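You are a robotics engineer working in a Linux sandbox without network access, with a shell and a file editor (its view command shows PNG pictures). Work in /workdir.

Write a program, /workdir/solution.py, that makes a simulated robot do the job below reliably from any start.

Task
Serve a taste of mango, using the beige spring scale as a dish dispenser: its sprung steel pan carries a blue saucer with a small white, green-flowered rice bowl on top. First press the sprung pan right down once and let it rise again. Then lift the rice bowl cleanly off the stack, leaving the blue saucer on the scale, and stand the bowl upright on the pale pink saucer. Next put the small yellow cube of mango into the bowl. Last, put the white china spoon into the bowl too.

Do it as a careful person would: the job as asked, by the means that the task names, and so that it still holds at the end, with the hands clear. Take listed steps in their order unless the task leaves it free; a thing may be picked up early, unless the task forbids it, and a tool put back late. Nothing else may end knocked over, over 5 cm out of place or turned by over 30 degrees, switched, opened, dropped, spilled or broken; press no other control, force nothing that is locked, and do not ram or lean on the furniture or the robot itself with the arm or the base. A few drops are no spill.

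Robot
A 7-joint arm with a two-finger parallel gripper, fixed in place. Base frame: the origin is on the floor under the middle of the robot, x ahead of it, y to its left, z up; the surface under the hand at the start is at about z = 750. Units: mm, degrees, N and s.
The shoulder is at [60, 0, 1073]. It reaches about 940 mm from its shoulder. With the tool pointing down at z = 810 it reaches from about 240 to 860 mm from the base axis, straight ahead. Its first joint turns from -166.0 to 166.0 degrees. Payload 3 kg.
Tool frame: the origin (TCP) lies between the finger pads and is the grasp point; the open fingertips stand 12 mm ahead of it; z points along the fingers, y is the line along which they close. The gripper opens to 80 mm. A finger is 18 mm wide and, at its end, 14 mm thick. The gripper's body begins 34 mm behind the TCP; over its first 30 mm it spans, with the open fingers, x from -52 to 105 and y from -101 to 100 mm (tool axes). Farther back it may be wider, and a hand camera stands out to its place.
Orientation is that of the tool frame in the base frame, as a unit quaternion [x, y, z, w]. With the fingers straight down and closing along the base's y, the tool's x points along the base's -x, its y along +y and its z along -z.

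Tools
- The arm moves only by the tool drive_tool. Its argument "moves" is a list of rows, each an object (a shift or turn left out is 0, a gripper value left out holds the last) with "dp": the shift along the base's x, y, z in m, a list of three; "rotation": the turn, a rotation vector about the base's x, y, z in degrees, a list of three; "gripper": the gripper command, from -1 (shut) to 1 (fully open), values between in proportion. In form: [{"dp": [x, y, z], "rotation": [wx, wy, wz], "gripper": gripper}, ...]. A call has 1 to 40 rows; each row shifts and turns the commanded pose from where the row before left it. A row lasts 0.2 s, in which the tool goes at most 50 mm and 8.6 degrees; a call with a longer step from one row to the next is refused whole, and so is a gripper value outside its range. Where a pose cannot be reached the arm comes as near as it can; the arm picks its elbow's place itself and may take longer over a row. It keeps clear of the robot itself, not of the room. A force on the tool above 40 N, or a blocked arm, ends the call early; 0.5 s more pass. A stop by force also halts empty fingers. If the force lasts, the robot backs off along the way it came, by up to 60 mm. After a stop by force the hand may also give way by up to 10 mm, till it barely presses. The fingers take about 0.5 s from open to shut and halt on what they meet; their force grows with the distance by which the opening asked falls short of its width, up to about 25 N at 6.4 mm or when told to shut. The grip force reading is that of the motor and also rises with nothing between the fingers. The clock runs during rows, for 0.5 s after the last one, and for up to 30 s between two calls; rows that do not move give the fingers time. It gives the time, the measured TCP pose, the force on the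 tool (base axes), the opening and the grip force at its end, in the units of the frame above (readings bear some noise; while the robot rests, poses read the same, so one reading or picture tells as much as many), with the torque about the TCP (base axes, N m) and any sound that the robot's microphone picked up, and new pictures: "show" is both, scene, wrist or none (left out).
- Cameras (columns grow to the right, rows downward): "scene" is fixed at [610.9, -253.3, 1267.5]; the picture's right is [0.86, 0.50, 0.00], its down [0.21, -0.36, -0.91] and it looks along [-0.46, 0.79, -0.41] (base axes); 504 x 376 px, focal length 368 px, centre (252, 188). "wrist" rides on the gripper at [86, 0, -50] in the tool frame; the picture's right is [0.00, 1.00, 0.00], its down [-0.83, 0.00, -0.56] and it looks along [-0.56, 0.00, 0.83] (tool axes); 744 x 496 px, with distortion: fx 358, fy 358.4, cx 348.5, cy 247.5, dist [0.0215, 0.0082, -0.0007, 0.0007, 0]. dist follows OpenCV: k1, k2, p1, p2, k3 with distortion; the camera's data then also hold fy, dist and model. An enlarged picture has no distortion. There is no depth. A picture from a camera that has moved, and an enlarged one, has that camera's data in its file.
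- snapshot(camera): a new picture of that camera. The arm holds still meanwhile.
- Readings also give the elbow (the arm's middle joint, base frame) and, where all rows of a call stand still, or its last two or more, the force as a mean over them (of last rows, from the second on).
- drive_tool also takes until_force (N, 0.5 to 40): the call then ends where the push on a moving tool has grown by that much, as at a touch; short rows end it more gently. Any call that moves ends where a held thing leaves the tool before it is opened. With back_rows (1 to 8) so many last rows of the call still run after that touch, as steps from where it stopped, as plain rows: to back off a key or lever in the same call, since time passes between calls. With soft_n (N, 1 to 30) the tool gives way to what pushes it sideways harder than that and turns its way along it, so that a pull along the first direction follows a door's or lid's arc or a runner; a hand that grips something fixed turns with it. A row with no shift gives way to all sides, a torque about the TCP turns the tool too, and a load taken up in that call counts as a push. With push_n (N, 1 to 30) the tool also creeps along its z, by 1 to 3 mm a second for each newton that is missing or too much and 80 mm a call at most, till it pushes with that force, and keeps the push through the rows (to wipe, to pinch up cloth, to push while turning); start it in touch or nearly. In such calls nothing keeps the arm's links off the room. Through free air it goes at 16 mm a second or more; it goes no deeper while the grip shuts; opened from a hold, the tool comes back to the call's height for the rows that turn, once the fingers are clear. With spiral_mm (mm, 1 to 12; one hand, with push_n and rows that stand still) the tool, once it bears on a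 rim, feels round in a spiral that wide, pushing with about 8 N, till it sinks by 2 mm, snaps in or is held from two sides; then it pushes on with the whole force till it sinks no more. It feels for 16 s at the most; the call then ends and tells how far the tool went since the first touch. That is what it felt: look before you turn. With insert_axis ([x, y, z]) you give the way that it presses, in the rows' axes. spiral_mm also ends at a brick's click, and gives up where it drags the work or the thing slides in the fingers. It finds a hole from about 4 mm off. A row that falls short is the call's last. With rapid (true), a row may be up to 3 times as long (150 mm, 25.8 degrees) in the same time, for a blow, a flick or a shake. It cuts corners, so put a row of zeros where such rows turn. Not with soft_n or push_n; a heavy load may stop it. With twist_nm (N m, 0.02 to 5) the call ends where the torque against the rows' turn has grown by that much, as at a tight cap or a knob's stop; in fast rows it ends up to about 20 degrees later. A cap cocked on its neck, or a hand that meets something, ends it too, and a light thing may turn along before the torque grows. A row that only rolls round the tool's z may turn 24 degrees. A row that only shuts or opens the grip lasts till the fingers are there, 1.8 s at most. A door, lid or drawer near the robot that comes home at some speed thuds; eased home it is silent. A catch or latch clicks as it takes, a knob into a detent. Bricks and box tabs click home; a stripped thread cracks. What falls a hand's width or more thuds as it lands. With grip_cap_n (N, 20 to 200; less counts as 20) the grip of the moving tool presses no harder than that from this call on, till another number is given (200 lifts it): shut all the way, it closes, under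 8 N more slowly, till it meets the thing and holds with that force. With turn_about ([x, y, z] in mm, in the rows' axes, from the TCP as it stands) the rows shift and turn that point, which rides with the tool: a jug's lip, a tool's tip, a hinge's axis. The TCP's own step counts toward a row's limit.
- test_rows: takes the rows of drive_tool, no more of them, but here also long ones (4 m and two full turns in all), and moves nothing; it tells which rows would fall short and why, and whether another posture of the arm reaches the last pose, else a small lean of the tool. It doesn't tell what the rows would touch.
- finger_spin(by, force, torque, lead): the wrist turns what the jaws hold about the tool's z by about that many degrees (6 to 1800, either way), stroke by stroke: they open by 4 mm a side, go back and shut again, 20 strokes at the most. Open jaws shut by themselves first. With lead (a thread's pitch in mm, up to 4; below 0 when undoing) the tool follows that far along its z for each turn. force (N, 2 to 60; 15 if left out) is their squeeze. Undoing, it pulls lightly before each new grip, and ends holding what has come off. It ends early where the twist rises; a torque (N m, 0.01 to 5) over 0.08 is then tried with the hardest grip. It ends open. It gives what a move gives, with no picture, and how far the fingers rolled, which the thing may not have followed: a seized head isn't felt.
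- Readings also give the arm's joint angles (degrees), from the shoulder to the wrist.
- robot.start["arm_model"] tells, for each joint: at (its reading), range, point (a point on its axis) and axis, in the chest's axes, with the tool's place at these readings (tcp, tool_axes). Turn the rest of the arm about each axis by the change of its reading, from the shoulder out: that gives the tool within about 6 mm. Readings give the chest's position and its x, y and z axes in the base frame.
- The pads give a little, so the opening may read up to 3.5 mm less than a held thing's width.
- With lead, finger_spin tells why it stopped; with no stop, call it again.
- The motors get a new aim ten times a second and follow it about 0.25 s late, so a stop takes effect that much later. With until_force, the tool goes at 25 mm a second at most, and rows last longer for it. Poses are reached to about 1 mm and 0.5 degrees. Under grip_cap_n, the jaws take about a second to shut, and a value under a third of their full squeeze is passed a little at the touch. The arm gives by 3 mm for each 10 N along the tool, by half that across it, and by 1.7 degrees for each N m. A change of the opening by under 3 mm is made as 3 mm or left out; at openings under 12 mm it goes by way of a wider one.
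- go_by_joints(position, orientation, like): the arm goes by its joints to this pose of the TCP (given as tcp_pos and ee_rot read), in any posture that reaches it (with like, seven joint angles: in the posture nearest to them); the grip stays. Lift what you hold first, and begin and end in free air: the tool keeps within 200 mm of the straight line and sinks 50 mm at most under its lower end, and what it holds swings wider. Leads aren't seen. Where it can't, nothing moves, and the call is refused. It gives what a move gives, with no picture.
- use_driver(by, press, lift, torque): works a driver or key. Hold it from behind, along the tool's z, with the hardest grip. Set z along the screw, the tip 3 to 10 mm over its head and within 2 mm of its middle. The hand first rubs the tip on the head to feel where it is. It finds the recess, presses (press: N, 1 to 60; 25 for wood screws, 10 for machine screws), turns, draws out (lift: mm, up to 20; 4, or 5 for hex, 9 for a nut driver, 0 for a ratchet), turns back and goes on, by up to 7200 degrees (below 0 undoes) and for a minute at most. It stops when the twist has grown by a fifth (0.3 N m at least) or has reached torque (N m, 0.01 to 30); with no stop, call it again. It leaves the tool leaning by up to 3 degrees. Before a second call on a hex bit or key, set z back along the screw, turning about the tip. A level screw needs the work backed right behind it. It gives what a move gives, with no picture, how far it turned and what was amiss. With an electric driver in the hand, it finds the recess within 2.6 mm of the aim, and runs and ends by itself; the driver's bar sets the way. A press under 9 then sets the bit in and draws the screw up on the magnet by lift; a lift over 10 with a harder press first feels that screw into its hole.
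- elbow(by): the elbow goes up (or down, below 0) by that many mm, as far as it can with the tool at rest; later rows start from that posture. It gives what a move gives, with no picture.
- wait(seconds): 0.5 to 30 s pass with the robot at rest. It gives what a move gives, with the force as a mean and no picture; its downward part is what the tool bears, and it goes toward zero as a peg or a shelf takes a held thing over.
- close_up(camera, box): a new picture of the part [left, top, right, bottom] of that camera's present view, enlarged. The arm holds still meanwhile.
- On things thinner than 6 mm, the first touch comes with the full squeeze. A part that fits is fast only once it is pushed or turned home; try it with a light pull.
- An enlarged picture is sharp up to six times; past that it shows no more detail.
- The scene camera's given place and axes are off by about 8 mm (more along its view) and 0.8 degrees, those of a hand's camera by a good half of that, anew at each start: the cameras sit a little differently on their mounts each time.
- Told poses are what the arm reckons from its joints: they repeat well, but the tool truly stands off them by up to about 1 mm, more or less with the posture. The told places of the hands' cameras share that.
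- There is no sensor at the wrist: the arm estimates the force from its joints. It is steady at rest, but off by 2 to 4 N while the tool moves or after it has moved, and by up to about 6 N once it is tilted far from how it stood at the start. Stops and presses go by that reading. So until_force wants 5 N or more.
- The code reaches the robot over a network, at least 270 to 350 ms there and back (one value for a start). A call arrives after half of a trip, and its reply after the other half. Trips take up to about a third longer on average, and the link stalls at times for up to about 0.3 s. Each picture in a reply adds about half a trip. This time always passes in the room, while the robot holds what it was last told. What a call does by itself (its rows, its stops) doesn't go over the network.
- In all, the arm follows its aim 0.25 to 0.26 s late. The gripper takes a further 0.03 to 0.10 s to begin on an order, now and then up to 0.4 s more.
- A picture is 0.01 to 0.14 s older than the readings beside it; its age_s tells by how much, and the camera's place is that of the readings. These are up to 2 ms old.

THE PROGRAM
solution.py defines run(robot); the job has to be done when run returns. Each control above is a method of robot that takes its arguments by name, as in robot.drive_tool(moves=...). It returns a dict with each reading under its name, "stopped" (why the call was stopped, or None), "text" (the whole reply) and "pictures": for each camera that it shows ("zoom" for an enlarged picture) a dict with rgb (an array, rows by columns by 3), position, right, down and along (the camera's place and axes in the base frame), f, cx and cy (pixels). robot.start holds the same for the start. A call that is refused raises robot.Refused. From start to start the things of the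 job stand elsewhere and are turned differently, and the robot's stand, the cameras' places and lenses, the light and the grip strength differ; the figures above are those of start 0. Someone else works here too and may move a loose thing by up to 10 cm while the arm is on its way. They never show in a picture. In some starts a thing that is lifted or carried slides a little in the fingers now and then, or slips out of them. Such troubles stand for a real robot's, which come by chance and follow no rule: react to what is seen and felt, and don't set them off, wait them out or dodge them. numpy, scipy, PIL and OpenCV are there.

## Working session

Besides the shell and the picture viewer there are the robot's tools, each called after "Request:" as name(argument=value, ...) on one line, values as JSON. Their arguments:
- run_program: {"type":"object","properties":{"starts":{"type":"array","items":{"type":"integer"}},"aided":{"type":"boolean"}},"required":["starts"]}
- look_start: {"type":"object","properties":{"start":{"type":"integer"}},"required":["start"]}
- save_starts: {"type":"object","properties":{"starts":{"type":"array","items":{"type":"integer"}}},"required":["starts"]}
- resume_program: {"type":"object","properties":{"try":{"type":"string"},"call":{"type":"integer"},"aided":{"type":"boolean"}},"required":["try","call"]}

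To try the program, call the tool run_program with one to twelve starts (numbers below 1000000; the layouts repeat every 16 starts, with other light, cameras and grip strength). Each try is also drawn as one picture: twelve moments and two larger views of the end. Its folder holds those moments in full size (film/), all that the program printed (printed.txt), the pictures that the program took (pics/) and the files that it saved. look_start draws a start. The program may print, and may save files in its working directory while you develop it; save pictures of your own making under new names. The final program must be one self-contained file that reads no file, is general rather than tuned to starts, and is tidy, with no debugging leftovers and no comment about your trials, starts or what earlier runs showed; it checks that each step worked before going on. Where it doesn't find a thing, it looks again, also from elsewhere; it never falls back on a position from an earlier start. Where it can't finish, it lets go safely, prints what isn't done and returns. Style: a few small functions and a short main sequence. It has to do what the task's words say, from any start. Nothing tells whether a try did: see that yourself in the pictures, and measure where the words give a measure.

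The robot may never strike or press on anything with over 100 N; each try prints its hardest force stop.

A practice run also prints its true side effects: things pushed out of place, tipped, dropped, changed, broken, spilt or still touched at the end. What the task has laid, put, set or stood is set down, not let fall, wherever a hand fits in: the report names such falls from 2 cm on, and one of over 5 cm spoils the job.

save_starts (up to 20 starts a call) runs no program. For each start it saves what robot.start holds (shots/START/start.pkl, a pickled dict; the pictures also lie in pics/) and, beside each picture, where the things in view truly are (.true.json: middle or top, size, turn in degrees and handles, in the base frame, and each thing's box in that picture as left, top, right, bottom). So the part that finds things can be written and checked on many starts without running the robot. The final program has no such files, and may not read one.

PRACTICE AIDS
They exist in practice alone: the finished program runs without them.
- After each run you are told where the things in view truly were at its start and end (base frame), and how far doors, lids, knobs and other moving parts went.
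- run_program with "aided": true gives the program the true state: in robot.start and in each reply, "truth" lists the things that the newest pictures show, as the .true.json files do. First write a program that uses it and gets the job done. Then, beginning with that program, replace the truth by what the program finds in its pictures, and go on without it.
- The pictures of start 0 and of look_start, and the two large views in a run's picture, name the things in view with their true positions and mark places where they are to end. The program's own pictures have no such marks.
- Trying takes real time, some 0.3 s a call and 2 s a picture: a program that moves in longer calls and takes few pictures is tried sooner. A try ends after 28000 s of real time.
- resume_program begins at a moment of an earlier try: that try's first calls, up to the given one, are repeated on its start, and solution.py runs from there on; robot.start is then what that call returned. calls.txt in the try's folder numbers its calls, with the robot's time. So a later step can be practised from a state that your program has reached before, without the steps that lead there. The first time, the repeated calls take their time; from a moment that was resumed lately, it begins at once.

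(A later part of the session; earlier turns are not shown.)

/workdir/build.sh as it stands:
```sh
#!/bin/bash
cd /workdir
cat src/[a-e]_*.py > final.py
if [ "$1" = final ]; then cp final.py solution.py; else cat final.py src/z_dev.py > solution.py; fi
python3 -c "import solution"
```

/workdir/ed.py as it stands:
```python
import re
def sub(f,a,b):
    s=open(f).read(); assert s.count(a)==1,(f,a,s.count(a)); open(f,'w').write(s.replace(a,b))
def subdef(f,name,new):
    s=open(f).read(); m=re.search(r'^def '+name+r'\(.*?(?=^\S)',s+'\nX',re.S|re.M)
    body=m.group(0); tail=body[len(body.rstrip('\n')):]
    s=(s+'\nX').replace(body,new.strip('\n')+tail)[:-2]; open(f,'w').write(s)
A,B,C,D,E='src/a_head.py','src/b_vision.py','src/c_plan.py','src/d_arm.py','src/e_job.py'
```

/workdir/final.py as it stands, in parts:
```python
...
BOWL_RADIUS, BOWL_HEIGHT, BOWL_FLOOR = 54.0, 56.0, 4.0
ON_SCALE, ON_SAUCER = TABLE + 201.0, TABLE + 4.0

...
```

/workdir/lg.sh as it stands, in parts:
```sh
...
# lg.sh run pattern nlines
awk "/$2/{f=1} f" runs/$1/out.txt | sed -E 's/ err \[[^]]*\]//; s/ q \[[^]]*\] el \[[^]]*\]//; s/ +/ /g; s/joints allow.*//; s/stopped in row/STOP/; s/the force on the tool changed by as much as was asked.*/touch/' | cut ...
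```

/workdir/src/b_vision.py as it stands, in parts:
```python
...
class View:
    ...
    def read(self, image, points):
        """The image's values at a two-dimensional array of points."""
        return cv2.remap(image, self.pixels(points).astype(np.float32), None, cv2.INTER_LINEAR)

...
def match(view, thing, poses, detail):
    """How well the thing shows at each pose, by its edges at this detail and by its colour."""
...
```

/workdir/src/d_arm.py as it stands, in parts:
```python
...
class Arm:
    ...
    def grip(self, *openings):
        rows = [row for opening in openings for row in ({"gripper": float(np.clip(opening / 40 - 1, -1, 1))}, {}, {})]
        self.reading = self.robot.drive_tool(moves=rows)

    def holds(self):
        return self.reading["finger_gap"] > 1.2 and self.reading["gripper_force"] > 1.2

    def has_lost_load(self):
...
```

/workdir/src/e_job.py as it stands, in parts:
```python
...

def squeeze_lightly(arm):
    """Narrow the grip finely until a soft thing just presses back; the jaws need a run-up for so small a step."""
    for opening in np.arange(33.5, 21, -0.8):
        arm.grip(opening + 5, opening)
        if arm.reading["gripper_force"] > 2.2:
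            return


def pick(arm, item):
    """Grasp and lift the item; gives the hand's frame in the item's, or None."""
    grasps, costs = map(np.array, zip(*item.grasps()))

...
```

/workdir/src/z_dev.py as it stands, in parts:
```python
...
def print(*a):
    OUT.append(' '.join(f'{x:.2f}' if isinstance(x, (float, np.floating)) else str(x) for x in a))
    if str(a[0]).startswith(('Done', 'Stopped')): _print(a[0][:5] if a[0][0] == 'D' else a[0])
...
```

```bash
cd /workdir && for s in 48 50; do grep -A3 -E "^grip 26.3: 2[12]" runs/016_start$s/out.txt | sed -E 's/ q \[[^]]*\] el \[[^]]*\]//; s/ +/ /g' | cut -c1-200; done;  grep -A22 -E "^grip 23.9: 21" runs/016_start48/out.txt | grep -E "go|grip" | sed -E 's/ q \[[^]]*\] el \[[^]]*\]//; s/ +/ /g; s/go.*gap/gap/' | tr '\n' ';'; echo; grep -n "" runs/015_start43/calls.txt | sed -n 54,72p | cut -d: -f2 | tr '\n' ';'; for d in runs/01[2456]_*; do echo -n "$d: "; awk '/pick mango: True/{f=1} /put mango/{f=0} f' $d/out.txt | grep -o "gap [0-9.]* [0-9.]* q" | cut -d' ' -f2,3 | tr '\n' ';'; echo; done
```

```text
grip 26.3: 22.9 17.6
t164.2 go(1) [197.1 539.2 847. 23.7 0. 0. ] err [-0.9 0.3 0. ] F [-0.8, -1.6, 1.0] gap 26.8 0.0 
grip 48.0: 47.6 0.0
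t167.2 go(1) [197.1 539.2 847. 23.7 0. 0. ] err [ 0.6 -0.3 -0.7] F [-0.8, -1.9, 1.8] gap 47.6 0.2 
grip 26.3: 21.9 14.7
t164.8 go(1) [140.6 634.9 840. 28.9 -25. 0. ] err [ 0.8 -0.1 0. ] F [-0.9, 2.1, -0.5] gap 26.7 0.1 
grip 48.0: 47.6 0.1
t167.5 go(1) [140.6 634.9 840. 28.9 -25. 0. ] err [-0.5 -0.4 -0.1] F [-0.2, 2.1, 0.5] gap 47.6 0.1 
grip 23.9: 21.3 20.0;t211.1 gap 21.3 19.6 ;== pick mango: True;t216.7 gap 21.3 19.8 ;t219.4 gap 21.3 20.4 ;t222.5 gap 21.3 20.1 ;t225.0 gap 21.3 20.0 ;grip 26.3: 26.3 0.1;t229.2 gap 26.3 0.1 ;== put mango: True;t231.0 gap 26.3 0.0 ;mango served 0.65;== is_served mango: True;grip 22.0: 22.4 0.2;
54 133.2 s snapshot;55 134.5 s test_rows;56 135.6 s drive_tool;57 139.7 s drive_tool;58 141.3 s drive_tool;59 142.8 s drive_tool;60 144.2 s drive_tool;61 145.7 s drive_tool;62 147.1 s drive_tool;63 148.4 s drive_tool;64 149.9 s drive_tool;65 151.9 s drive_tool;66 154.7 s drive_tool;67 155.2 s test_rows;68 163.3 s drive_tool;69 163.6 s snapshot;70 165.3 s test_rows;71 166.3 s drive_tool;72 169.2 s drive_tool;runs/012_start12: 26.2 5.6;26.2 5.5;26.2 5.6;26.2 5.6;31.3 0.1;
runs/012_start14: 26.8 2.9;26.8 3.1;26.8 3.1;26.8 3.0;32.0 0.1;
runs/012_start2: 27.0 2.1;27.0 2.1;27.0 2.1;27.0 2.5;32.2 0.2;
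runs/012_start3: 30.7 3.1;30.7 2.8;30.7 3.5;30.7 3.3;35.6 0.0;
runs/014_start32: 27.2 2.3;27.2 2.5;27.2 2.4;27.2 2.6;32.1 0.0;
runs/014_start33: 31.5 3.1;31.6 3.2;31.6 2.7;31.6 3.1;36.6 0.1;
runs/014_start36: 26.7 3.3;26.7 3.0;26.7 3.3;26.7 3.5;31.6 0.0;
runs/014_start37: 25.9 7.4;25.9 7.8;25.9 6.7;25.9 7.2;31.0 0.1;
runs/014_start38: 25.9 7.6;25.9 8.1;25.9 8.0;25.9 8.2;30.8 0.0;
runs/014_start39: 26.9 3.3;26.9 3.3;26.9 3.4;26.9 3.5;31.8 0.1;
runs/015_start40: 30.0 5.1;30.0 5.5;30.0 6.0;30.0 5.6;35.2 0.0;
runs/015_start41: 26.6 3.5;26.6 3.5;26.6 3.2;26.6 3.1;31.7 0.0;
runs/015_start42: 25.9 8.7;25.9 8.1;25.9 8.2;25.9 8.2;31.0 0.0;
runs/015_start43: 19.7 10.3;19.7 10.5;19.7 10.4;19.7 10.0;24.6 0.0;
runs/015_start45: 27.0 4.2;27.0 3.8;27.0 4.3;27.0 3.7;31.9 0.0;
runs/015_start47: 30.6 4.3;30.6 4.3;30.6 4.2;30.6 4.1;35.6 0.0;
runs/016_start48: 21.3 19.8;21.3 20.4;21.3 20.1;21.3 20.0;26.3 0.1;
runs/016_start50: 22.5 3.9;22.5 3.6;22.5 4.0;22.5 3.9;27.6 0.0;
runs/016_start51: 30.6 4.2;30.6 4.0;30.6 4.5;30.6 4.8;35.5 0.0;
runs/016_start59: 27.4 2.0;27.4 1.7;27.4 2.7;27.4 1.6;32.4 0.1;
runs/016_start60: 27.3 1.7;27.3 1.9;27.3 1.9;27.6 2.6;32.5 0.0;
runs/016_start62: 26.6 5.0;26.6 3.8;26.6 4.2;26.6 4.0;31.7 0.1;
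```

```bash
cd /workdir && cat > solution.py <<'E'
import numpy as np
def g(o): return {"gripper": o/40-1}
def run(robot):
    rnd=np.random.default_rng(1)
    for o in (27.9,27.6,27.3,27.0,26.7):
        out=[]
        for k in range(14):
            t=robot.drive_tool(moves=[g(o+4.5+rnd.uniform(0,3)),{}])['clock']
            r=robot.drive_tool(moves=[g(o)]); out.append(f"{r['finger_gap']}/{r['gripper_force']}"+('*' if r['clock']-t>1.55 else ''))
        print(o,' '.join(out))
        if r['gripper_force']<0.4 and o<27.5: break
    robot.drive_tool(moves=[g(48),{}])
E
```

```text
(no output)
```

Request:
resume_program(try="016_start48", call=55)

```text
start 48: the program ran to its end; ended at 330 s after 141 calls; force stops 0; side effects: none; picture: runs/018_start48/film.png
truly, at the start (base frame, mm): spring scale pan middle [354.0, 636.0, 951.0], slid to 2.2 (shut 0.0, open 22.0); green-flowered rice bowl middle [354.0, 636.0, 979.0], turned -135.0 degrees; melamine saucer middle [379.0, 283.0, 761.0], turned 93.0 degrees; mango piece middle [199.0, 541.0, 762.0], turned -156.0 degrees; china spoon middle [11.0, 733.0, 757.0], turned -138.0 degrees; melamine saucer middle [354.0, 636.0, 958.0], turned -135.0 degrees
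truly, at the end (base frame, mm): spring scale pan middle [354.0, 636.0, 952.0], slid to 0.6 (shut 0.0, open 22.0); green-flowered rice bowl middle [378.0, 283.0, 782.0], turned -135.0 degrees; melamine saucer middle [379.0, 283.0, 761.0], turned 93.0 degrees; mango piece middle [199.0, 541.0, 762.0], turned -156.0 degrees; melamine saucer middle [354.0, 637.0, 960.0], turned -135.0 degrees; spring scale middle [354.0, 636.0, 833.0], turned -135.0 degrees; stone mortar middle [566.0, 523.0, 798.0], turned -135.0 degrees
truly, parts that move: spring scale pan slides from 0 (shut) to 22 (open) mm: 2.2 at the start, 0.6 to 2.2 on the way, 0.6 at the end
27.9 27.8/1.3 28.1/0.5 28.1/0.3 28.1/0.1 28.1/0.0 28.1/0.1 28.1/0.1 28.1/0.1 28.1/0.0 28.1/0.1 28.1/0.1 28.1/0.1 28.1/0.0 28.1/0.1
27.6 28.1/0.1 28.1/0.2 28.1/0.0 28.1/0.1 28.1/0.1 28.1/0.1 28.1/0.0 28.1/0.0 28.1/0.1 28.1/0.1 28.1/0.1 28.1/0.1 28.1/0.0 28.1/0.0
27.3 27.6/2.1 26.5/5.3 26.5/5.1 26.5/5.4 26.8/4.9 26.5/4.8 26.8/4.3 26.8/5.1 26.8/4.4 26.8/4.9 26.5/4.9 26.8/4.8 26.8/4.9 26.5/4.3
27.0 27.8/2.8 27.8/2.8 27.6/1.7 26.5/5.1 27.8/2.3 26.5/5.0 27.3/1.8 26.5/5.1 27.6/2.7 27.3/2.7 26.5/4.9 27.6/2.1 26.5/4.7 27.3/1.8
26.7 27.3/2.4 26.8/0.0* 26.8/0.1 26.8/0.0 26.8/0.1 26.8/0.1 26.8/0.1 26.8/0.2 26.8/0.1 26.8/0.1 26.8/0.1 26.8/0.1 26.8/0.0 26.8/0.1
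```

```bash
cd /workdir && cat > solution.py <<'E'
import numpy as np
def g(o): return {"gripper": o/40-1}
def run(robot):
    rnd=np.random.default_rng(2); out=[]
    for k in range(30):
        robot.drive_tool(moves=[g(40+rnd.uniform(0,8)),{}])
        for o in np.arange(28.3+rnd.uniform(0,.3),24,-0.3):
            r=robot.drive_tool(moves=[g(o+5),{},{},g(o),{},{}]); f=r['gripper_force']
            if f>1.6 or f>0.7 and r['finger_gap']+f/3.6-o>0.75: break
        out.append(f"{o:.1f}:{r['finger_gap']}/{f}/{robot.drive_tool(moves=[{}])['gripper_force']}")
        if o<26.3: break
    print(' '.join(out))
    robot.drive_tool(moves=[g(48),{}])
E
for d in 014_start32 015_start43; do grep -B1 -m1 "^grip 40.0" runs/$d/out.txt | head -1 | cut -c1-40; done; grep -E " 13[0-9]\.| 14[0-2]\." runs/014_start32/calls.txt | tr '\n' ';'; cat runs/01[2456]*/out.txt | grep -E "^grip (48|34|22)\.0" | awk '{print $4}' | sort | uniq -c | tr '\n' ';'
```

```text
t138.1 go(1) [200.5 540.4 772.   23.2   
t139.7 go(1) [121.  552.9 772.  192.5   
51 130.2 s drive_tool;52 130.7 s snapshot;53 132.9 s test_rows;54 134.0 s drive_tool;55 138.1 s drive_tool;56 139.8 s drive_tool;57 141.2 s drive_tool;58 142.8 s drive_tool;     39 0.0;     40 0.1;      5 0.2;
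```

Request:
resume_program(try="015_start43", call=57)

```text
start 43: the program ran to its end; ended at 600 s after 201 calls; force stops 0; side effects: none; picture: runs/019_start43/film.png
truly, at the start (base frame, mm): spring scale pan middle [424.0, 566.0, 951.0], slid to 2.2 (shut 0.0, open 22.0); green-flowered rice bowl middle [424.0, 566.0, 979.0], turned -135.0 degrees; melamine saucer middle [554.0, 238.0, 761.0], turned -44.0 degrees; mango piece middle [121.0, 554.0, 762.0], turned 13.0 degrees; china spoon middle [215.0, 461.0, 757.0], turned 161.0 degrees; melamine saucer middle [424.0, 566.0, 958.0], turned -135.0 degrees
truly, at the end (base frame, mm): spring scale pan middle [424.0, 566.0, 952.0], slid to 0.6 (shut 0.0, open 22.0); green-flowered rice bowl middle [555.0, 240.0, 782.0], turned -132.0 degrees; mango piece middle [121.0, 552.0, 762.0], turned 13.0 degrees; china spoon middle [215.0, 461.0, 757.0], turned 161.0 degrees; melamine saucer middle [424.0, 566.0, 960.0], turned -135.0 degrees; spring scale needle middle [376.0, 608.0, 857.0], turned to 10.0 degrees (shut 0.0, open 360.0); spring scale middle [424.0, 566.0, 833.0], turned -135.0 degrees; orange half middle [288.0, 829.0, 771.0], turned -135.0 degrees; small steel tray middle [262.0, 856.0, 757.0], turned -135.0 degrees; orange half middle [235.0, 882.0, 771.0], turned -135.0 degrees
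truly, parts that move: spring scale pan slides from 0 (shut) to 22 (open) mm: 2.2 at the start, 0.6 to 22 on the way, 0.6 at the end; spring scale needle turns from 0 (shut) to 360 (open) degrees: 35.2 at the start, 10 to 356.4 on the way, 10 at the end; salad spinner crank turns from 0 (shut) to 360 (open) degrees: 0 at the start, 0 to 0 on the way, 0 at the end
27.2:27.9/3.3/3.6 27.4:27.7/3.7/3.1 27.3:27.9/3.3/3.5 27.4:27.7/3.3/2.5 27.3:27.9/3.7/3.4 27.4:27.7/3.0/3.6 27.3:27.7/4.0/3.1 27.3:27.9/2.7/2.7 27.3:27.9/2.9/3.7 27.5:27.7/2.7/3.3 27.3:27.9/2.8/3.2 27.3:27.9/3.6/2.9 27.4:27.9/3.1/3.3 27.3:27.9/3.3/3.8 27.4:27.9/3.8/3.6 27.4:27.7/3.3/3.6 27.4:27.9/3.3/4.3 27.2:27.9/3.6/3.5 27.3:27.9/3.4/2.7 27.2:27.9/3.8/3.4 27.3:27.9/3.7/3.5 27.2:27.9/2.8/3.6 27.2:27.6/2.5/3.4 27.5:27.9/3.2/3.1 27.4:27.7/3.2/3.6 27.2:27.9/3.7/2.9 27.4:27.9/2.8/3.1 27.4:27.7/3.0/3.0 27.3:27.9/3.2/3.4 28.1:28.0/1.7/0.9
```

Request:
resume_program(try="014_start32", call=55)

```text
start 32: the program ran to its end; ended at 498 s after 172 calls; force stops 0; side effects: none; picture: runs/020_start32/film.png
truly, at the start (base frame, mm): spring scale pan middle [353.0, 636.0, 951.0], slid to 2.2 (shut 0.0, open 22.0); green-flowered rice bowl middle [353.0, 636.0, 979.0], turned -135.0 degrees; melamine saucer middle [379.0, 283.0, 761.0], turned 93.0 degrees; mango piece middle [199.0, 541.0, 762.0], turned -156.0 degrees; china spoon middle [10.0, 733.0, 757.0], turned -138.0 degrees; melamine saucer middle [353.0, 636.0, 958.0], turned -135.0 degrees
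truly, at the end (base frame, mm): spring scale pan middle [353.0, 637.0, 952.0], slid to 0.6 (shut 0.0, open 22.0); green-flowered rice bowl middle [379.0, 282.0, 782.0], turned -135.0 degrees; melamine saucer middle [379.0, 283.0, 761.0], turned 93.0 degrees; mango piece middle [199.0, 540.0, 762.0], turned -157.0 degrees; china spoon middle [10.0, 733.0, 757.0], turned -138.0 degrees; melamine saucer middle [353.0, 637.0, 960.0], turned -135.0 degrees; spring scale middle [353.0, 637.0, 833.0], turned -135.0 degrees; orange half middle [218.0, 899.0, 771.0], turned -135.0 degrees; stone mortar middle [566.0, 523.0, 798.0], turned -135.0 degrees; small steel tray middle [191.0, 926.0, 757.0], turned -135.0 degrees; orange half middle [164.0, 953.0, 771.0], turned -135.0 degrees
truly, parts that move: spring scale pan slides from 0 (shut) to 22 (open) mm: 2.2 at the start, 0.6 to 22 on the way, 0.6 at the end; salad spinner crank turns from 0 (shut) to 360 (open) degrees: 0 at the start, 0 to 0 on the way, 0 at the end
27.5:27.9/1.9/1.5 27.4:27.9/1.5/1.6 27.0:27.7/2.0/2.7 27.4:27.9/1.4/1.5 27.3:27.9/1.8/1.9 27.4:27.9/1.7/1.6 27.3:27.9/1.4/1.9 27.3:27.9/1.1/1.8 27.3:27.9/1.6/1.9 27.5:27.9/1.4/2.3 27.6:27.9/1.7/1.5 27.3:27.9/1.8/1.9 27.4:27.9/2.0/2.0 27.3:27.9/1.6/1.5 27.1:27.9/2.7/2.5 27.4:28.1/1.3/1.9 27.1:27.9/2.5/2.1 27.5:27.9/1.9/2.0 27.3:27.9/1.5/2.0 27.2:26.9/3.6/3.3 27.3:27.9/1.5/1.4 27.5:27.9/1.8/2.5 27.5:27.9/1.6/1.5 27.2:24.7/14.3/14.6 26.2:26.9/1.9/1.5
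```

```bash
cd /workdir && cat > e5.py <<'E'
from ed import *
subdef(E,'squeeze_lightly','''
def squeeze_lightly(arm):
    """Narrow the grip until the mango just presses back. The jaws may bite from a millimetre
    under its width on, so the steps are fine, and each of them needs a run-up."""
    for opening in np.arange(32.6, 22, -0.2):
        arm.grip(opening + 5, opening)
        force = arm.reading["gripper_force"]
        width = arm.reading["finger_gap"] + force / MANGO_STIFFNESS
        if 2.2 < force < 8 or 0.9 < force < 8 and width - opening > 0.55:
            return
''')
sub(A,'''ON_SCALE, ON''','''MANGO_STIFFNESS = 3.6  # N per mm
ON_SCALE, ON''')
sub(D,'''        return self.reading["finger_gap"] > 1.2 and self.reading["gripper_force"] > 1.2
''','''        if self.reading["gripper_force"] < 0.5:  # a light grip is hard to tell from the noise
            self.reading = self.robot.wait(seconds=0.5)
        return self.reading["finger_gap"] > 1.2 and self.reading["gripper_force"] > 0.35
''')
E
python3 e5.py && ./build.sh && cat > solution.py <<'E'
import numpy as np
def g(o): return {"gripper": o/40-1}
def run(robot):
    rnd=np.random.default_rng(3); out=[]
    for k in range(50):
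        robot.drive_tool(moves=[g(40+rnd.uniform(0,8)),{}])
        for o in np.arange(28.1+rnd.uniform(0,.2),24,-0.2):
            r=robot.drive_tool(moves=[g(o+5),{},{},g(o),{},{}]); f=r['gripper_force']
            if f>2.2 or f>0.9 and r['finger_gap']+f/3.6-o>0.55: break
        out.append(f"{o:.1f}:{f}/{robot.wait(seconds=0.5)['gripper_force']}")
        if o<26.3: break
    print(' '.join(out))
    robot.drive_tool(moves=[g(48),{}])
E
```

```text
(no output)
```

Request:
resume_program(try="016_start48", call=55)

```text
start 48: the program ran to its end; ended at 1056 s after 349 calls; force stops 0; side effects: none; picture: runs/021_start48/film.png
truly, at the start (base frame, mm): spring scale pan middle [354.0, 636.0, 951.0], slid to 2.2 (shut 0.0, open 22.0); green-flowered rice bowl middle [354.0, 636.0, 979.0], turned -135.0 degrees; melamine saucer middle [379.0, 283.0, 761.0], turned 93.0 degrees; mango piece middle [199.0, 541.0, 762.0], turned -156.0 degrees; china spoon middle [11.0, 733.0, 757.0], turned -138.0 degrees; melamine saucer middle [354.0, 636.0, 958.0], turned -135.0 degrees
truly, at the end (base frame, mm): spring scale pan middle [354.0, 636.0, 952.0], slid to 0.6 (shut 0.0, open 22.0); green-flowered rice bowl middle [378.0, 283.0, 782.0], turned -135.0 degrees; melamine saucer middle [379.0, 283.0, 761.0], turned 93.0 degrees; mango piece middle [199.0, 541.0, 762.0], turned -156.0 degrees; melamine saucer middle [354.0, 637.0, 960.0], turned -135.0 degrees; spring scale middle [354.0, 636.0, 833.0], turned -135.0 degrees; stone mortar middle [566.0, 523.0, 798.0], turned -135.0 degrees
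truly, parts that move: spring scale pan slides from 0 (shut) to 22 (open) mm: 2.2 at the start, 0.6 to 2.2 on the way, 0.6 at the end
27.5:4.4/4.2 27.4:1.9/0.9 27.4:1.6/1.8 27.5:1.9/1.3 27.5:5.0/5.3 27.4:2.3/1.1 27.2:4.8/5.2 27.5:1.7/1.3 27.4:1.6/2.2 27.4:4.7/4.8 27.3:5.1/4.9 27.4:1.3/1.3 27.4:2.0/1.7 27.3:5.0/5.2 27.2:5.3/5.0 27.5:1.8/1.6 27.9:1.3/1.5 27.4:1.7/1.0 27.8:1.2/1.5 27.5:2.0/2.1 27.2:5.1/5.0 27.5:1.8/1.5 27.3:5.0/5.4 27.5:1.7/1.5 27.4:1.9/1.7 27.5:2.1/1.2 27.4:4.8/4.7 27.4:4.6/4.9 27.2:4.7/4.1 27.3:4.6/5.3 27.4:1.6/1.7 27.2:5.3/4.9 27.3:5.2/4.8 27.3:4.8/5.1 27.4:1.4/1.5 27.5:2.1/2.6 27.3:4.6/4.5 27.4:1.7/1.3 27.3:4.8/5.2 27.3:5.2/5.0 27.4:4.8/5.2 27.3:4.5/5.0 27.2:3.3/2.4 27.4:2.2/1.5 27.5:2.1/1.0 27.4:2.4/2.1 27.4:1.4/2.2 27.2:4.7/4.5 27.3:5.3/4.2 27.9:1.4/1.2
```

```bash
cd /workdir && ./build.sh
```

```text
(no output)
```

Request:
run_program(starts=[49,52,53,54,55,56,57,58,61,63,64,66])

```text
start 49: the program ran to its end; ended at 226 s after 95 calls; force stops 0; side effects: none; picture: runs/022_start49/film.png
truly, at the start (base frame, mm): spring scale pan middle [424.0, 636.0, 951.0], slid to 2.2 (shut 0.0, open 22.0); green-flowered rice bowl middle [424.0, 636.0, 979.0], turned -135.0 degrees; melamine saucer middle [505.0, 317.0, 761.0], turned 32.0 degrees; mango piece middle [308.0, 485.0, 762.0], turned 139.0 degrees; china spoon middle [189.0, 739.0, 757.0], turned -28.0 degrees; melamine saucer middle [424.0, 636.0, 958.0], turned -135.0 degrees
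truly, at the end (base frame, mm): spring scale pan middle [424.0, 636.0, 952.0], slid to 0.6 (shut 0.0, open 22.0); green-flowered rice bowl middle [505.0, 317.0, 782.0], turned -134.0 degrees; melamine saucer middle [505.0, 317.0, 761.0], turned 32.0 degrees; mango piece middle [508.0, 321.0, 770.0], turned 132.0 degrees; china spoon middle [487.0, 320.0, 803.0], turned -25.0 degrees; melamine saucer middle [424.0, 637.0, 960.0], turned -135.0 degrees
truly, parts that move: spring scale pan slides from 0 (shut) to 22 (open) mm: 2.2 at the start, 0.6 to 22 on the way, 0.6 at the end; spring scale needle turns from 0 (shut) to 360 (open) degrees: 35.2 at the start, 35.2 to 35.2 on the way, 35.2 at the end; salad spinner crank turns from 0 (shut) to 360 (open) degrees: 0 at the start, 0 to 0 on the way, 0 at the end
Done:

start 52: the program ran to its end; ended at 278 s after 115 calls; force stops 0; side effects: none; picture: runs/022_start52/film.png
truly, at the start (base frame, mm): spring scale pan middle [354.0, 566.0, 951.0], slid to 2.2 (shut 0.0, open 22.0); green-flowered rice bowl middle [354.0, 566.0, 979.0], turned -135.0 degrees; melamine saucer middle [441.0, 181.0, 761.0], turned -11.0 degrees; mango piece middle [59.0, 583.0, 762.0], turned -74.0 degrees; china spoon middle [163.0, 682.0, 757.0], turned 179.0 degrees; melamine saucer middle [354.0, 566.0, 958.0], turned -135.0 degrees
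truly, at the end (base frame, mm): spring scale pan middle [354.0, 566.0, 952.0], slid to 0.6 (shut 0.0, open 22.0); green-flowered rice bowl middle [439.0, 181.0, 782.0], turned -133.0 degrees; melamine saucer middle [441.0, 181.0, 761.0], turned -11.0 degrees; mango piece middle [437.0, 182.0, 770.0], turned -73.0 degrees; china spoon middle [456.0, 172.0, 802.0], turned 179.0 degrees; melamine saucer middle [354.0, 566.0, 960.0], turned -135.0 degrees; spring scale middle [354.0, 566.0, 833.0], turned -135.0 degrees
truly, parts that move: spring scale pan slides from 0 (shut) to 22 (open) mm: 2.2 at the start, 0.6 to 22 on the way, 0.6 at the end; spring scale needle turns from 0 (shut) to 360 (open) degrees: 35.2 at the start, 35.2 to 35.2 on the way, 35.2 at the end; salad spinner crank turns from 0 (shut) to 360 (open) degrees: 0 at the start, 0 to 0 on the way, 0 at the end; salad spinner lid turns from 0 (shut) to 100 (open) degrees: -0 at the start, -0 to -0 on the way, -0 at the end
Done:

start 53: the program ran to its end; ended at 295 s after 124 calls; force stops 0; side effects: none; picture: runs/022_start53/film.png
truly, at the start (base frame, mm): spring scale pan middle [460.0, 601.0, 951.0], slid to 2.2 (shut 0.0, open 22.0); green-flowered rice bowl middle [460.0, 601.0, 979.0], turned -135.0 degrees; melamine saucer middle [513.0, 325.0, 761.0], turned 140.0 degrees; mango piece middle [296.0, 705.0, 762.0], turned 37.0 degrees; china spoon middle [276.0, 617.0, 757.0], turned -26.0 degrees; melamine saucer middle [460.0, 601.0, 958.0], turned -135.0 degrees
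truly, at the end (base frame, mm): spring scale pan middle [460.0, 601.0, 952.0], slid to 0.6 (shut 0.0, open 22.0); green-flowered rice bowl middle [512.0, 329.0, 782.0], turned -132.0 degrees; melamine saucer middle [513.0, 325.0, 761.0], turned 140.0 degrees; mango piece middle [511.0, 330.0, 770.0], turned 25.0 degrees; china spoon middle [494.0, 333.0, 803.0], turned -26.0 degrees; melamine saucer middle [460.0, 601.0, 960.0], turned -135.0 degrees
truly, parts that move: spring scale pan slides from 0 (shut) to 22 (open) mm: 2.2 at the start, 0.6 to 22 on the way, 0.6 at the end; spring scale needle turns from 0 (shut) to 360 (open) degrees: 35.2 at the start, 35.2 to 35.2 on the way, 35.2 at the end; salad spinner crank turns from 0 (shut) to 360 (open) degrees: 0 at the start, 0 to 0 on the way, 0 at the end
Done:

start 54: the program ran to its end; ended at 272 s after 117 calls; force stops 0; side effects: none; picture: runs/022_start54/film.png
truly, at the start (base frame, mm): spring scale pan middle [424.0, 566.0, 951.0], slid to 2.2 (shut 0.0, open 22.0); green-flowered rice bowl middle [424.0, 566.0, 979.0], turned -135.0 degrees; melamine saucer middle [439.0, 196.0, 761.0], turned 161.0 degrees; mango piece middle [288.0, 582.0, 762.0], turned 54.0 degrees; china spoon middle [263.0, 373.0, 757.0], turned -8.0 degrees; melamine saucer middle [424.0, 566.0, 958.0], turned -135.0 degrees
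truly, at the end (base frame, mm): spring scale pan middle [424.0, 566.0, 952.0], slid to 0.6 (shut 0.0, open 22.0); green-flowered rice bowl middle [439.0, 195.0, 782.0], turned -132.0 degrees; melamine saucer middle [439.0, 196.0, 761.0], turned 161.0 degrees; mango piece middle [435.0, 196.0, 770.0], turned 7.0 degrees; china spoon middle [421.0, 198.0, 802.0], turned -12.0 degrees; melamine saucer middle [424.0, 566.0, 960.0], turned -135.0 degrees; spring scale middle [424.0, 566.0, 833.0], turned -135.0 degrees
truly, parts that move: spring scale pan slides from 0 (shut) to 22 (open) mm: 2.2 at the start, 0.6 to 22 on the way, 0.6 at the end; spring scale needle turns from 0 (shut) to 360 (open) degrees: 35.2 at the start, 35.2 to 35.2 on the way, 35.2 at the end; salad spinner crank turns from 0 (shut) to 360 (open) degrees: 0 at the start, 0 to 0 on the way, 0 at the end
Done:

start 55: the program ran to its end; ended at 280 s after 124 calls; force stops 0; side effects: none; picture: runs/022_start55/film.png
truly, at the start (base frame, mm): spring scale pan middle [389.0, 672.0, 951.0], slid to 2.2 (shut 0.0, open 22.0); green-flowered rice bowl middle [389.0, 672.0, 979.0], turned -135.0 degrees; melamine saucer middle [487.0, 298.0, 761.0], turned 89.0 degrees; mango piece middle [142.0, 713.0, 762.0], turned 6.0 degrees; china spoon middle [53.0, 675.0, 757.0], turned -76.0 degrees; melamine saucer middle [389.0, 672.0, 958.0], turned -135.0 degrees
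truly, at the end (base frame, mm): spring scale pan middle [389.0, 672.0, 952.0], slid to 0.6 (shut 0.0, open 22.0); green-flowered rice bowl middle [493.0, 301.0, 782.0], turned -127.0 degrees; melamine saucer middle [488.0, 298.0, 761.0], turned 89.0 degrees; mango piece middle [493.0, 302.0, 770.0], turned 1.0 degrees; china spoon middle [482.0, 317.0, 802.0], turned -79.0 degrees; melamine saucer middle [389.0, 672.0, 960.0], turned -135.0 degrees
truly, parts that move: spring scale pan slides from 0 (shut) to 22 (open) mm: 2.2 at the start, 0.6 to 22 on the way, 0.6 at the end; spring scale needle turns from 0 (shut) to 360 (open) degrees: 35.2 at the start, 35.2 to 35.2 on the way, 35.2 at the end; salad spinner crank turns from 0 (shut) to 360 (open) degrees: 0 at the start, 0 to 0 on the way, 0 at the end
Done:

start 56: the program ran to its end; ended at 249 s after 110 calls; force stops 0; side effects: none; picture: runs/022_start56/film.png
truly, at the start (base frame, mm): spring scale pan middle [354.0, 636.0, 951.0], slid to 2.2 (shut 0.0, open 22.0); green-flowered rice bowl middle [354.0, 636.0, 979.0], turned -135.0 degrees; melamine saucer middle [472.0, 314.0, 761.0], turned -53.0 degrees; mango piece middle [307.0, 451.0, 762.0], turned -30.0 degrees; china spoon middle [38.0, 734.0, 757.0], turned -115.0 degrees; melamine saucer middle [354.0, 636.0, 958.0], turned -135.0 degrees
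truly, at the end (base frame, mm): spring scale pan middle [354.0, 637.0, 952.0], slid to 0.6 (shut 0.0, open 22.0); green-flowered rice bowl middle [472.0, 318.0, 782.0], turned -130.0 degrees; melamine saucer middle [473.0, 314.0, 761.0], turned -53.0 degrees; mango piece middle [472.0, 321.0, 770.0], turned -29.0 degrees; china spoon middle [483.0, 330.0, 801.0], turned -131.0 degrees; melamine saucer middle [354.0, 637.0, 960.0], turned -135.0 degrees; spring scale needle middle [306.0, 679.0, 857.0], turned to 10.0 degrees (shut 0.0, open 360.0); spring scale middle [354.0, 637.0, 833.0], turned -135.0 degrees
truly, parts that move: spring scale pan slides from 0 (shut) to 22 (open) mm: 2.2 at the start, 0.6 to 22 on the way, 0.6 at the end; spring scale needle turns from 0 (shut) to 360 (open) degrees: 35.2 at the start, 10 to 35.2 on the way, 10 at the end; salad spinner crank turns from 0 (shut) to 360 (open) degrees: 0 at the start, 0 to 0 on the way, 0 at the end
Done:
slid spoon, locate bowl

start 57: the program ran to its end; ended at 294 s after 130 calls; force stops 0; side effects: none; picture: runs/022_start57/film.png
truly, at the start (base frame, mm): spring scale pan middle [424.0, 636.0, 951.0], slid to 2.2 (shut 0.0, open 22.0); green-flowered rice bowl middle [424.0, 636.0, 979.0], turned -135.0 degrees; melamine saucer middle [458.0, 233.0, 761.0], turned 48.0 degrees; mango piece middle [241.0, 459.0, 762.0], turned 62.0 degrees; china spoon middle [234.0, 723.0, 757.0], turned 120.0 degrees; melamine saucer middle [424.0, 636.0, 958.0], turned -135.0 degrees
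truly, at the end (base frame, mm): spring scale pan middle [424.0, 636.0, 952.0], slid to 0.6 (shut 0.0, open 22.0); green-flowered rice bowl middle [461.0, 233.0, 782.0], turned -132.0 degrees; melamine saucer middle [458.0, 233.0, 761.0], turned 47.0 degrees; mango piece middle [462.0, 232.0, 770.0], turned 61.0 degrees; china spoon middle [469.0, 218.0, 802.0], turned 122.0 degrees; melamine saucer middle [424.0, 636.0, 960.0], turned -135.0 degrees
truly, parts that move: spring scale pan slides from 0 (shut) to 22 (open) mm: 2.2 at the start, 0.6 to 22 on the way, 0.6 at the end; spring scale needle turns from 0 (shut) to 360 (open) degrees: 35.2 at the start, 10 to 356.4 on the way, 10 at the end; salad spinner crank turns from 0 (shut) to 360 (open) degrees: 0 at the start, 0 to 0 on the way, 0 at the end
Done:
SLIP z847, pick spoon no

start 58: the program ran to its end; ended at 269 s after 117 calls; force stops 0; side effects: none; picture: runs/022_start58/film.png
truly, at the start (base frame, mm): spring scale pan middle [389.0, 601.0, 951.0], slid to 2.2 (shut 0.0, open 22.0); green-flowered rice bowl middle [389.0, 601.0, 979.0], turned -135.0 degrees; melamine saucer middle [489.0, 190.0, 761.0], turned -167.0 degrees; mango piece middle [369.0, 366.0, 762.0], turned -28.0 degrees; china spoon middle [105.0, 542.0, 757.0], turned -36.0 degrees; melamine saucer middle [389.0, 601.0, 958.0], turned -135.0 degrees
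truly, at the end (base frame, mm): spring scale pan middle [389.0, 601.0, 952.0], slid to 0.6 (shut 0.0, open 22.0); green-flowered rice bowl middle [488.0, 194.0, 782.0], turned -128.0 degrees; melamine saucer middle [490.0, 190.0, 761.0], turned -167.0 degrees; mango piece middle [489.0, 193.0, 770.0], turned -19.0 degrees; china spoon middle [473.0, 204.0, 803.0], turned -35.0 degrees; melamine saucer middle [389.0, 601.0, 960.0], turned -135.0 degrees; spring scale needle middle [341.0, 644.0, 857.0], turned to 10.0 degrees (shut 0.0, open 360.0); spring scale middle [389.0, 601.0, 833.0], turned -135.0 degrees
truly, parts that move: spring scale pan slides from 0 (shut) to 22 (open) mm: 2.2 at the start, 0.6 to 22 on the way, 0.6 at the end; spring scale needle turns from 0 (shut) to 360 (open) degrees: 35.2 at the start, 10 to 35.2 on the way, 10 at the end; salad spinner crank turns from 0 (shut) to 360 (open) degrees: 0 at the start, 0 to 0 on the way, 0 at the end
Done:

start 61: the program ran to its end; ended at 332 s after 139 calls; force stops 0; side effects: none; picture: runs/022_start61/film.png
truly, at the start (base frame, mm): spring scale pan middle [389.0, 601.0, 951.0], slid to 2.2 (shut 0.0, open 22.0); green-flowered rice bowl middle [389.0, 601.0, 979.0], turned -135.0 degrees; melamine saucer middle [488.0, 202.0, 761.0], turned 156.0 degrees; mango piece middle [290.0, 337.0, 762.0], turned -138.0 degrees; china spoon middle [126.0, 701.0, 757.0], turned 141.0 degrees; melamine saucer middle [389.0, 601.0, 958.0], turned -135.0 degrees
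truly, at the end (base frame, mm): spring scale pan middle [389.0, 601.0, 952.0], slid to 0.6 (shut 0.0, open 22.0); green-flowered rice bowl middle [488.0, 202.0, 782.0], turned -136.0 degrees; melamine saucer middle [488.0, 202.0, 761.0], turned 156.0 degrees; mango piece middle [490.0, 200.0, 770.0], turned -141.0 degrees; china spoon middle [506.0, 195.0, 802.0], turned 143.0 degrees; melamine saucer middle [389.0, 601.0, 960.0], turned -135.0 degrees; spring scale middle [389.0, 601.0, 833.0], turned -135.0 degrees
truly, parts that move: spring scale pan slides from 0 (shut) to 22 (open) mm: 2.2 at the start, 0.6 to 22 on the way, 0.6 at the end; spring scale needle turns from 0 (shut) to 360 (open) degrees: 35.2 at the start, 10 to 35.2 on the way, 10 at the end; salad spinner crank turns from 0 (shut) to 360 (open) degrees: 0 at the start, 0 to 0 on the way, 0 at the end; salad spinner lid turns from 0 (shut) to 100 (open) degrees: -0 at the start, -0 to -0 on the way, -0 at the end
Done:
pick spoon no, locate spoon

start 63: the program ran to its end; ended at 235 s after 96 calls; force stops 0; side effects: none; picture: runs/022_start63/film.png
truly, at the start (base frame, mm): spring scale pan middle [424.0, 566.0, 951.0], slid to 2.2 (shut 0.0, open 22.0); green-flowered rice bowl middle [424.0, 566.0, 979.0], turned -135.0 degrees; melamine saucer middle [607.0, 135.0, 761.0], turned 40.0 degrees; mango piece middle [348.0, 429.0, 762.0], turned -23.0 degrees; china spoon middle [182.0, 622.0, 757.0], turned 63.0 degrees; melamine saucer middle [424.0, 566.0, 958.0], turned -135.0 degrees
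truly, at the end (base frame, mm): spring scale pan middle [424.0, 566.0, 952.0], slid to 0.6 (shut 0.0, open 22.0); green-flowered rice bowl middle [608.0, 138.0, 782.0], turned -132.0 degrees; melamine saucer middle [608.0, 135.0, 761.0], turned 39.0 degrees; mango piece middle [605.0, 134.0, 770.0], turned -29.0 degrees; china spoon middle [600.0, 123.0, 801.0], turned 52.0 degrees; melamine saucer middle [424.0, 566.0, 960.0], turned -135.0 degrees; spring scale needle middle [376.0, 608.0, 857.0], turned to 10.0 degrees (shut 0.0, open 360.0); spring scale middle [424.0, 566.0, 833.0], turned -135.0 degrees
truly, parts that move: spring scale pan slides from 0 (shut) to 22 (open) mm: 2.2 at the start, 0.6 to 22 on the way, 0.6 at the end; spring scale needle turns from 0 (shut) to 360 (open) degrees: 35.2 at the start, 10 to 356.4 on the way, 10 at the end; salad spinner crank turns from 0 (shut) to 360 (open) degrees: 0 at the start, 0 to 0 on the way, 0 at the end
Done:

start 64: the program ran to its end; ended at 272 s after 115 calls; force stops 0; side effects: none; picture: runs/022_start64/film.png
truly, at the start (base frame, mm): spring scale pan middle [354.0, 636.0, 951.0], slid to 2.2 (shut 0.0, open 22.0); green-flowered rice bowl middle [354.0, 636.0, 979.0], turned -135.0 degrees; melamine saucer middle [379.0, 283.0, 761.0], turned 93.0 degrees; mango piece middle [199.0, 541.0, 762.0], turned -156.0 degrees; china spoon middle [11.0, 733.0, 757.0], turned -138.0 degrees; melamine saucer middle [354.0, 636.0, 958.0], turned -135.0 degrees
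truly, at the end (base frame, mm): spring scale pan middle [354.0, 637.0, 952.0], slid to 0.6 (shut 0.0, open 22.0); green-flowered rice bowl middle [380.0, 285.0, 782.0], turned -133.0 degrees; melamine saucer middle [379.0, 283.0, 761.0], turned 93.0 degrees; mango piece middle [382.0, 285.0, 770.0], turned -154.0 degrees; china spoon middle [392.0, 300.0, 802.0], turned -142.0 degrees; melamine saucer middle [354.0, 637.0, 960.0], turned -135.0 degrees; spring scale needle middle [306.0, 679.0, 857.0], turned to 10.0 degrees (shut 0.0, open 360.0); spring scale middle [354.0, 637.0, 833.0], turned -135.0 degrees
truly, parts that move: spring scale pan slides from 0 (shut) to 22 (open) mm: 2.2 at the start, 0.6 to 22 on the way, 0.6 at the end; spring scale needle turns from 0 (shut) to 360 (open) degrees: 35.2 at the start, 10 to 35.2 on the way, 10 at the end; salad spinner crank turns from 0 (shut) to 360 (open) degrees: 0 at the start, 0 to 0 on the way, 0 at the end
Done:

start 66: the program ran to its end; ended at 291 s after 133 calls; force stops 0; side effects: none; picture: runs/022_start66/film.png
truly, at the start (base frame, mm): spring scale pan middle [318.0, 601.0, 951.0], slid to 2.2 (shut 0.0, open 22.0); green-flowered rice bowl middle [318.0, 601.0, 979.0], turned -135.0 degrees; melamine saucer middle [252.0, 309.0, 761.0], turned 69.0 degrees; mango piece middle [172.0, 651.0, 762.0], turned 54.0 degrees; china spoon middle [28.0, 529.0, 757.0], turned -9.0 degrees; melamine saucer middle [318.0, 601.0, 958.0], turned -135.0 degrees
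truly, at the end (base frame, mm): spring scale pan middle [318.0, 601.0, 952.0], slid to 0.6 (shut 0.0, open 22.0); green-flowered rice bowl middle [251.0, 310.0, 782.0], turned -135.0 degrees; melamine saucer middle [253.0, 309.0, 761.0], turned 69.0 degrees; mango piece middle [250.0, 310.0, 770.0], turned 35.0 degrees; china spoon middle [233.0, 309.0, 803.0], turned -16.0 degrees; melamine saucer middle [318.0, 601.0, 960.0], turned -135.0 degrees; spring scale needle middle [270.0, 644.0, 857.0], turned to 10.0 degrees (shut 0.0, open 360.0); spring scale middle [318.0, 601.0, 833.0], turned -135.0 degrees
truly, parts that move: spring scale pan slides from 0 (shut) to 22 (open) mm: 2.2 at the start, 0.6 to 22 on the way, 0.6 at the end; spring scale needle turns from 0 (shut) to 360 (open) degrees: 35.2 at the start, 10 to 35.2 on the way, 10 at the end; salad spinner crank turns from 0 (shut) to 360 (open) degrees: 0 at the start, 0 to 0 on the way, 0 at the end
Done:
pick spoon no
```

```bash
cd /workdir && cat > margins.py <<'E'
import sys,glob,re,numpy as np
for f in sorted(sum((glob.glob(f'runs/{p}/out.txt') for p in sys.argv[1:]),[])):
    L=open(f).read().split('\n'); s=next(i for i,l in enumerate(L) if l.startswith('SURVEY'))
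    def sc(l): return [(np.array([float(x) for x in re.findall(r'-?\d+\.?\d*',p)]),float(v)) for p,v in re.findall(r'\[([^]]*)\] (-?[\d.]+)',l)]
    o=f.split('/')[1][9:]+' '
    for n in ('stack','saucer','mango','spoon'):
        c=sorted([x for l in L[:s] if l.startswith('  search '+n) for x in sc(l)],key=lambda x:-x[1])
        other=[x for x in c if np.hypot(*(x[0]-c[0][0])[:2])>25]
        o+=f"{n[:2]} {c[0][1]:.2f}/{other[0][1] if other else 0:.2f} "
    o+='| '; cur=None; looks=[]
    for l in L[s:]:
        if l.startswith('look'): cur=[]; looks.append(cur)
        if l.startswith('  search') and ' 560' not in l[:22]: cur+= [(l.split()[1][:2],x[1]) for x in sc(l)]
    o+=' '.join(f"{max(c,key=lambda x:x[1])[0]}{max(x[1] for x in c)*100:.0f}" if c else '-' for c in looks)
    o+=' | '+' '.join(l.split()[-1] for l in L if re.match(r'\w+ served',l))
    print(o)
E
python3 margins.py '01[456]_*' '022_*'
```

```text
32 st 0.43/0.28 sa 1.07/0.35 ma 0.84/0.36 sp 0.95/0.60 | st30 st31 bo98 sa59 bo106 st52 ma59 bo49 bo105 sp79 bo105 bo104 - - - - sp80 bo45 bo91 | 1.01 0.69 0.00 0.00 0.84
33 st 0.39/0.24 sa 1.07/0.31 ma 0.87/0.44 sp 0.94/0.58 | st20 st20 bo94 sa43 bo106 st36 ma73 bo62 bo101 sp81 bo74 bo73 bo90 | 0.92 0.72 0.78
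36 st 0.41/0.21 sa 1.05/0.37 ma 0.84/0.39 sp 0.97/0.53 | st22 st22 bo87 sa44 bo106 st58 ma62 bo55 bo105 sp80 bo70 bo96 | 1.06 0.71 0.64
37 st 0.46/0.23 sa 1.08/0.32 ma 0.56/0.34 sp 0.97/0.63 | st32 st32 bo89 sa63 bo106 st65 ma67 bo56 bo107 sp84 bo93 bo93 | 1.02 0.70 0.87
38 st 0.44/0.11 sa 1.09/0.47 ma 0.76/0.37 sp 1.03/0.53 | st27 st21 bo62 sa43 bo101 st63 ma63 bo39 bo99 sp86 bo67 bo93 | 1.06 0.70 0.77
39 st 0.31/0.17 sa 1.06/0.33 ma 0.68/0.50 sp 0.96/0.58 | st17 st16 bo92 sa43 bo100 st40 ma66 bo47 bo97 sp79 sp62 sp80 bo51 bo71 | 0.85 0.74 0.82
40 st 0.44/0.09 sa 1.06/0.34 ma 0.90/0.41 sp 0.98/0.56 | st31 st32 bo98 sa62 bo105 st35 ma78 bo48 bo105 sp80 bo58 bo89 | 0.92 0.71 0.86
41 st 0.47/0.12 sa 1.04/0.32 ma 0.88/0.37 sp 0.97/0.51 | st30 st30 bo99 sa60 bo95 st32 ma70 bo37 bo100 sp80 bo45 bo83 | 0.92 0.73 0.69
42 st 0.30/0.00 sa 1.01/0.35 ma 0.81/0.46 sp 0.92/0.58 | st17 st16 bo97 sa43 bo101 st52 ma78 bo42 bo99 sp78 bo67 bo84 bo80 | 0.83 0.74 0.74
43 st 0.45/0.26 sa 1.11/0.50 ma 0.82/0.38 sp 1.02/0.55 | st30 st31 bo87 sa55 bo110 st56 ma67 ma67 bo48 bo105 sp82 bo46 bo77 bo46 bo75 bo46 bo75 bo48 bo75 | 1.05 0.59
45 st 0.41/0.20 sa 1.03/0.47 ma 0.80/0.33 sp 0.91/0.59 | st27 st25 bo78 sa49 bo90 st49 ma69 bo40 bo92 sp81 bo38 bo82 | 0.92 0.76 0.81
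47 st 0.47/0.20 sa 1.08/0.52 ma 0.84/0.39 sp 0.98/0.55 | st32 st34 bo94 sa52 bo105 st46 ma75 bo61 bo105 sp87 bo43 bo91 | 1.00 0.71 0.88
48 st 0.41/0.08 sa 1.05/0.36 ma 0.83/0.33 sp 0.93/0.58 | st29 st29 bo93 sa51 bo105 st37 ma55 ma60 bo49 bo105 sp80 bo65 bo92 | 0.98 0.65 0.82
50 st 0.43/0.10 sa 1.06/0.40 ma 0.77/0.47 sp 0.97/0.55 | st28 st29 bo89 sa57 bo104 st51 ma76 ma44 bo46 bo102 sp82 bo67 bo86 | 0.85 0.64 0.60
51 st 0.46/0.18 sa 1.12/0.32 ma 0.85/0.29 sp 1.03/0.54 | st29 st29 bo97 sa64 bo108 st31 ma81 bo59 bo109 sp82 bo70 bo88 | 1.06 0.67 0.83
59 st 0.49/0.25 sa 1.12/0.47 ma 0.82/0.42 sp 1.02/0.55 | st33 st33 bo88 sa53 bo109 st49 ma68 ma67 bo52 bo108 sp84 bo50 bo99 | 1.07 0.72 0.79
60 st 0.45/0.11 sa 1.10/0.40 ma 0.55/0.40 sp 0.98/0.50 | st28 st29 bo98 sa62 bo107 st47 ma63 bo50 bo106 sp66 sp85 sp79 bo29 bo42 bo32 bo80 | 1.02 0.70 0.82
62 st 0.44/0.18 sa 1.07/0.33 ma 0.80/0.42 sp 0.97/0.58 | st29 st28 bo99 sa54 bo106 st42 ma74 bo43 bo102 sp83 bo72 bo76 | 0.95 0.72 0.75
49 st 0.43/0.13 sa 1.07/0.30 ma 0.84/0.36 sp 0.95/0.59 | st29 st30 bo90 sa52 bo103 st33 ma72 bo59 bo101 sp80 bo65 bo80 | 0.98 0.71 0.79
52 st 0.48/0.25 sa 1.06/0.37 ma 0.86/0.37 sp 0.99/0.57 | st31 st29 bo93 sa64 bo105 st59 ma74 bo48 bo102 sp81 bo49 bo90 | 1.02 0.67 0.77
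53 st 0.45/0.11 sa 1.08/0.35 ma 0.52/0.37 sp 0.99/0.58 | st31 st29 bo83 sa65 sa62 bo106 st37 ma66 bo51 bo107 sp80 bo80 bo93 | 1.00 0.67 0.68
54 st 0.45/0.11 sa 1.09/0.37 ma 0.75/0.39 sp 1.02/0.57 | st32 st32 bo88 sa61 bo104 st60 ma79 bo45 bo98 sp79 bo48 bo73 | 0.98 0.74 0.83
55 st 0.38/0.17 sa 1.05/0.36 ma 0.70/0.41 sp 0.95/0.54 | st21 st20 bo98 sa53 sa53 bo104 st33 ma66 bo44 bo99 sp78 bo62 bo80 | 0.97 0.74 0.85
56 st 0.45/0.11 sa 1.07/0.34 ma 0.92/0.38 sp 0.99/0.57 | st26 st27 bo100 sa51 bo103 st42 ma79 bo47 bo109 sp82 bo53 bo30 bo54 bo30 bo54 bo92 | 0.98 0.71 0.87
57 st 0.41/0.23 sa 1.01/0.32 ma 0.88/0.38 sp 0.97/0.56 | st23 st24 bo89 sa50 bo106 st33 ma71 bo55 bo103 sp88 sp76 sp84 bo59 bo91 | 0.90 0.69 0.73
58 st 0.46/0.11 sa 1.08/0.45 ma 0.85/0.38 sp 0.99/0.56 | st31 st30 bo102 sa62 bo103 st48 ma81 bo44 bo97 sp82 bo44 bo73 | 0.96 0.72 0.90
61 st 0.44/0.09 sa 1.04/0.48 ma 0.83/0.36 sp 0.91/0.55 | st28 st30 bo90 sa51 bo103 st54 ma69 bo48 bo102 sp83 sp56 - - - - sp86 bo40 bo92 | 0.97 0.70 0.60
63 st 0.44/0.25 sa 1.12/0.43 ma 0.88/0.44 sp 1.01/0.59 | st32 st32 bo89 sa57 bo109 st61 ma76 bo62 bo107 sp81 bo41 bo95 | 1.07 0.66 0.75
64 st 0.45/0.12 sa 1.11/0.32 ma 0.88/0.41 sp 1.01/0.59 | st28 st25 bo76 sa51 bo103 st45 ma62 bo43 bo101 sp90 bo70 bo84 | 1.05 0.68 0.97
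66 st 0.44/0.31 sa 1.05/0.44 ma 0.77/0.45 sp 0.97/0.58 | st33 st31 bo95 sa49 bo106 st83 ma74 bo52 bo104 sp83 sp96 sp81 bo64 bo84 | 0.98 0.67 0.78
```

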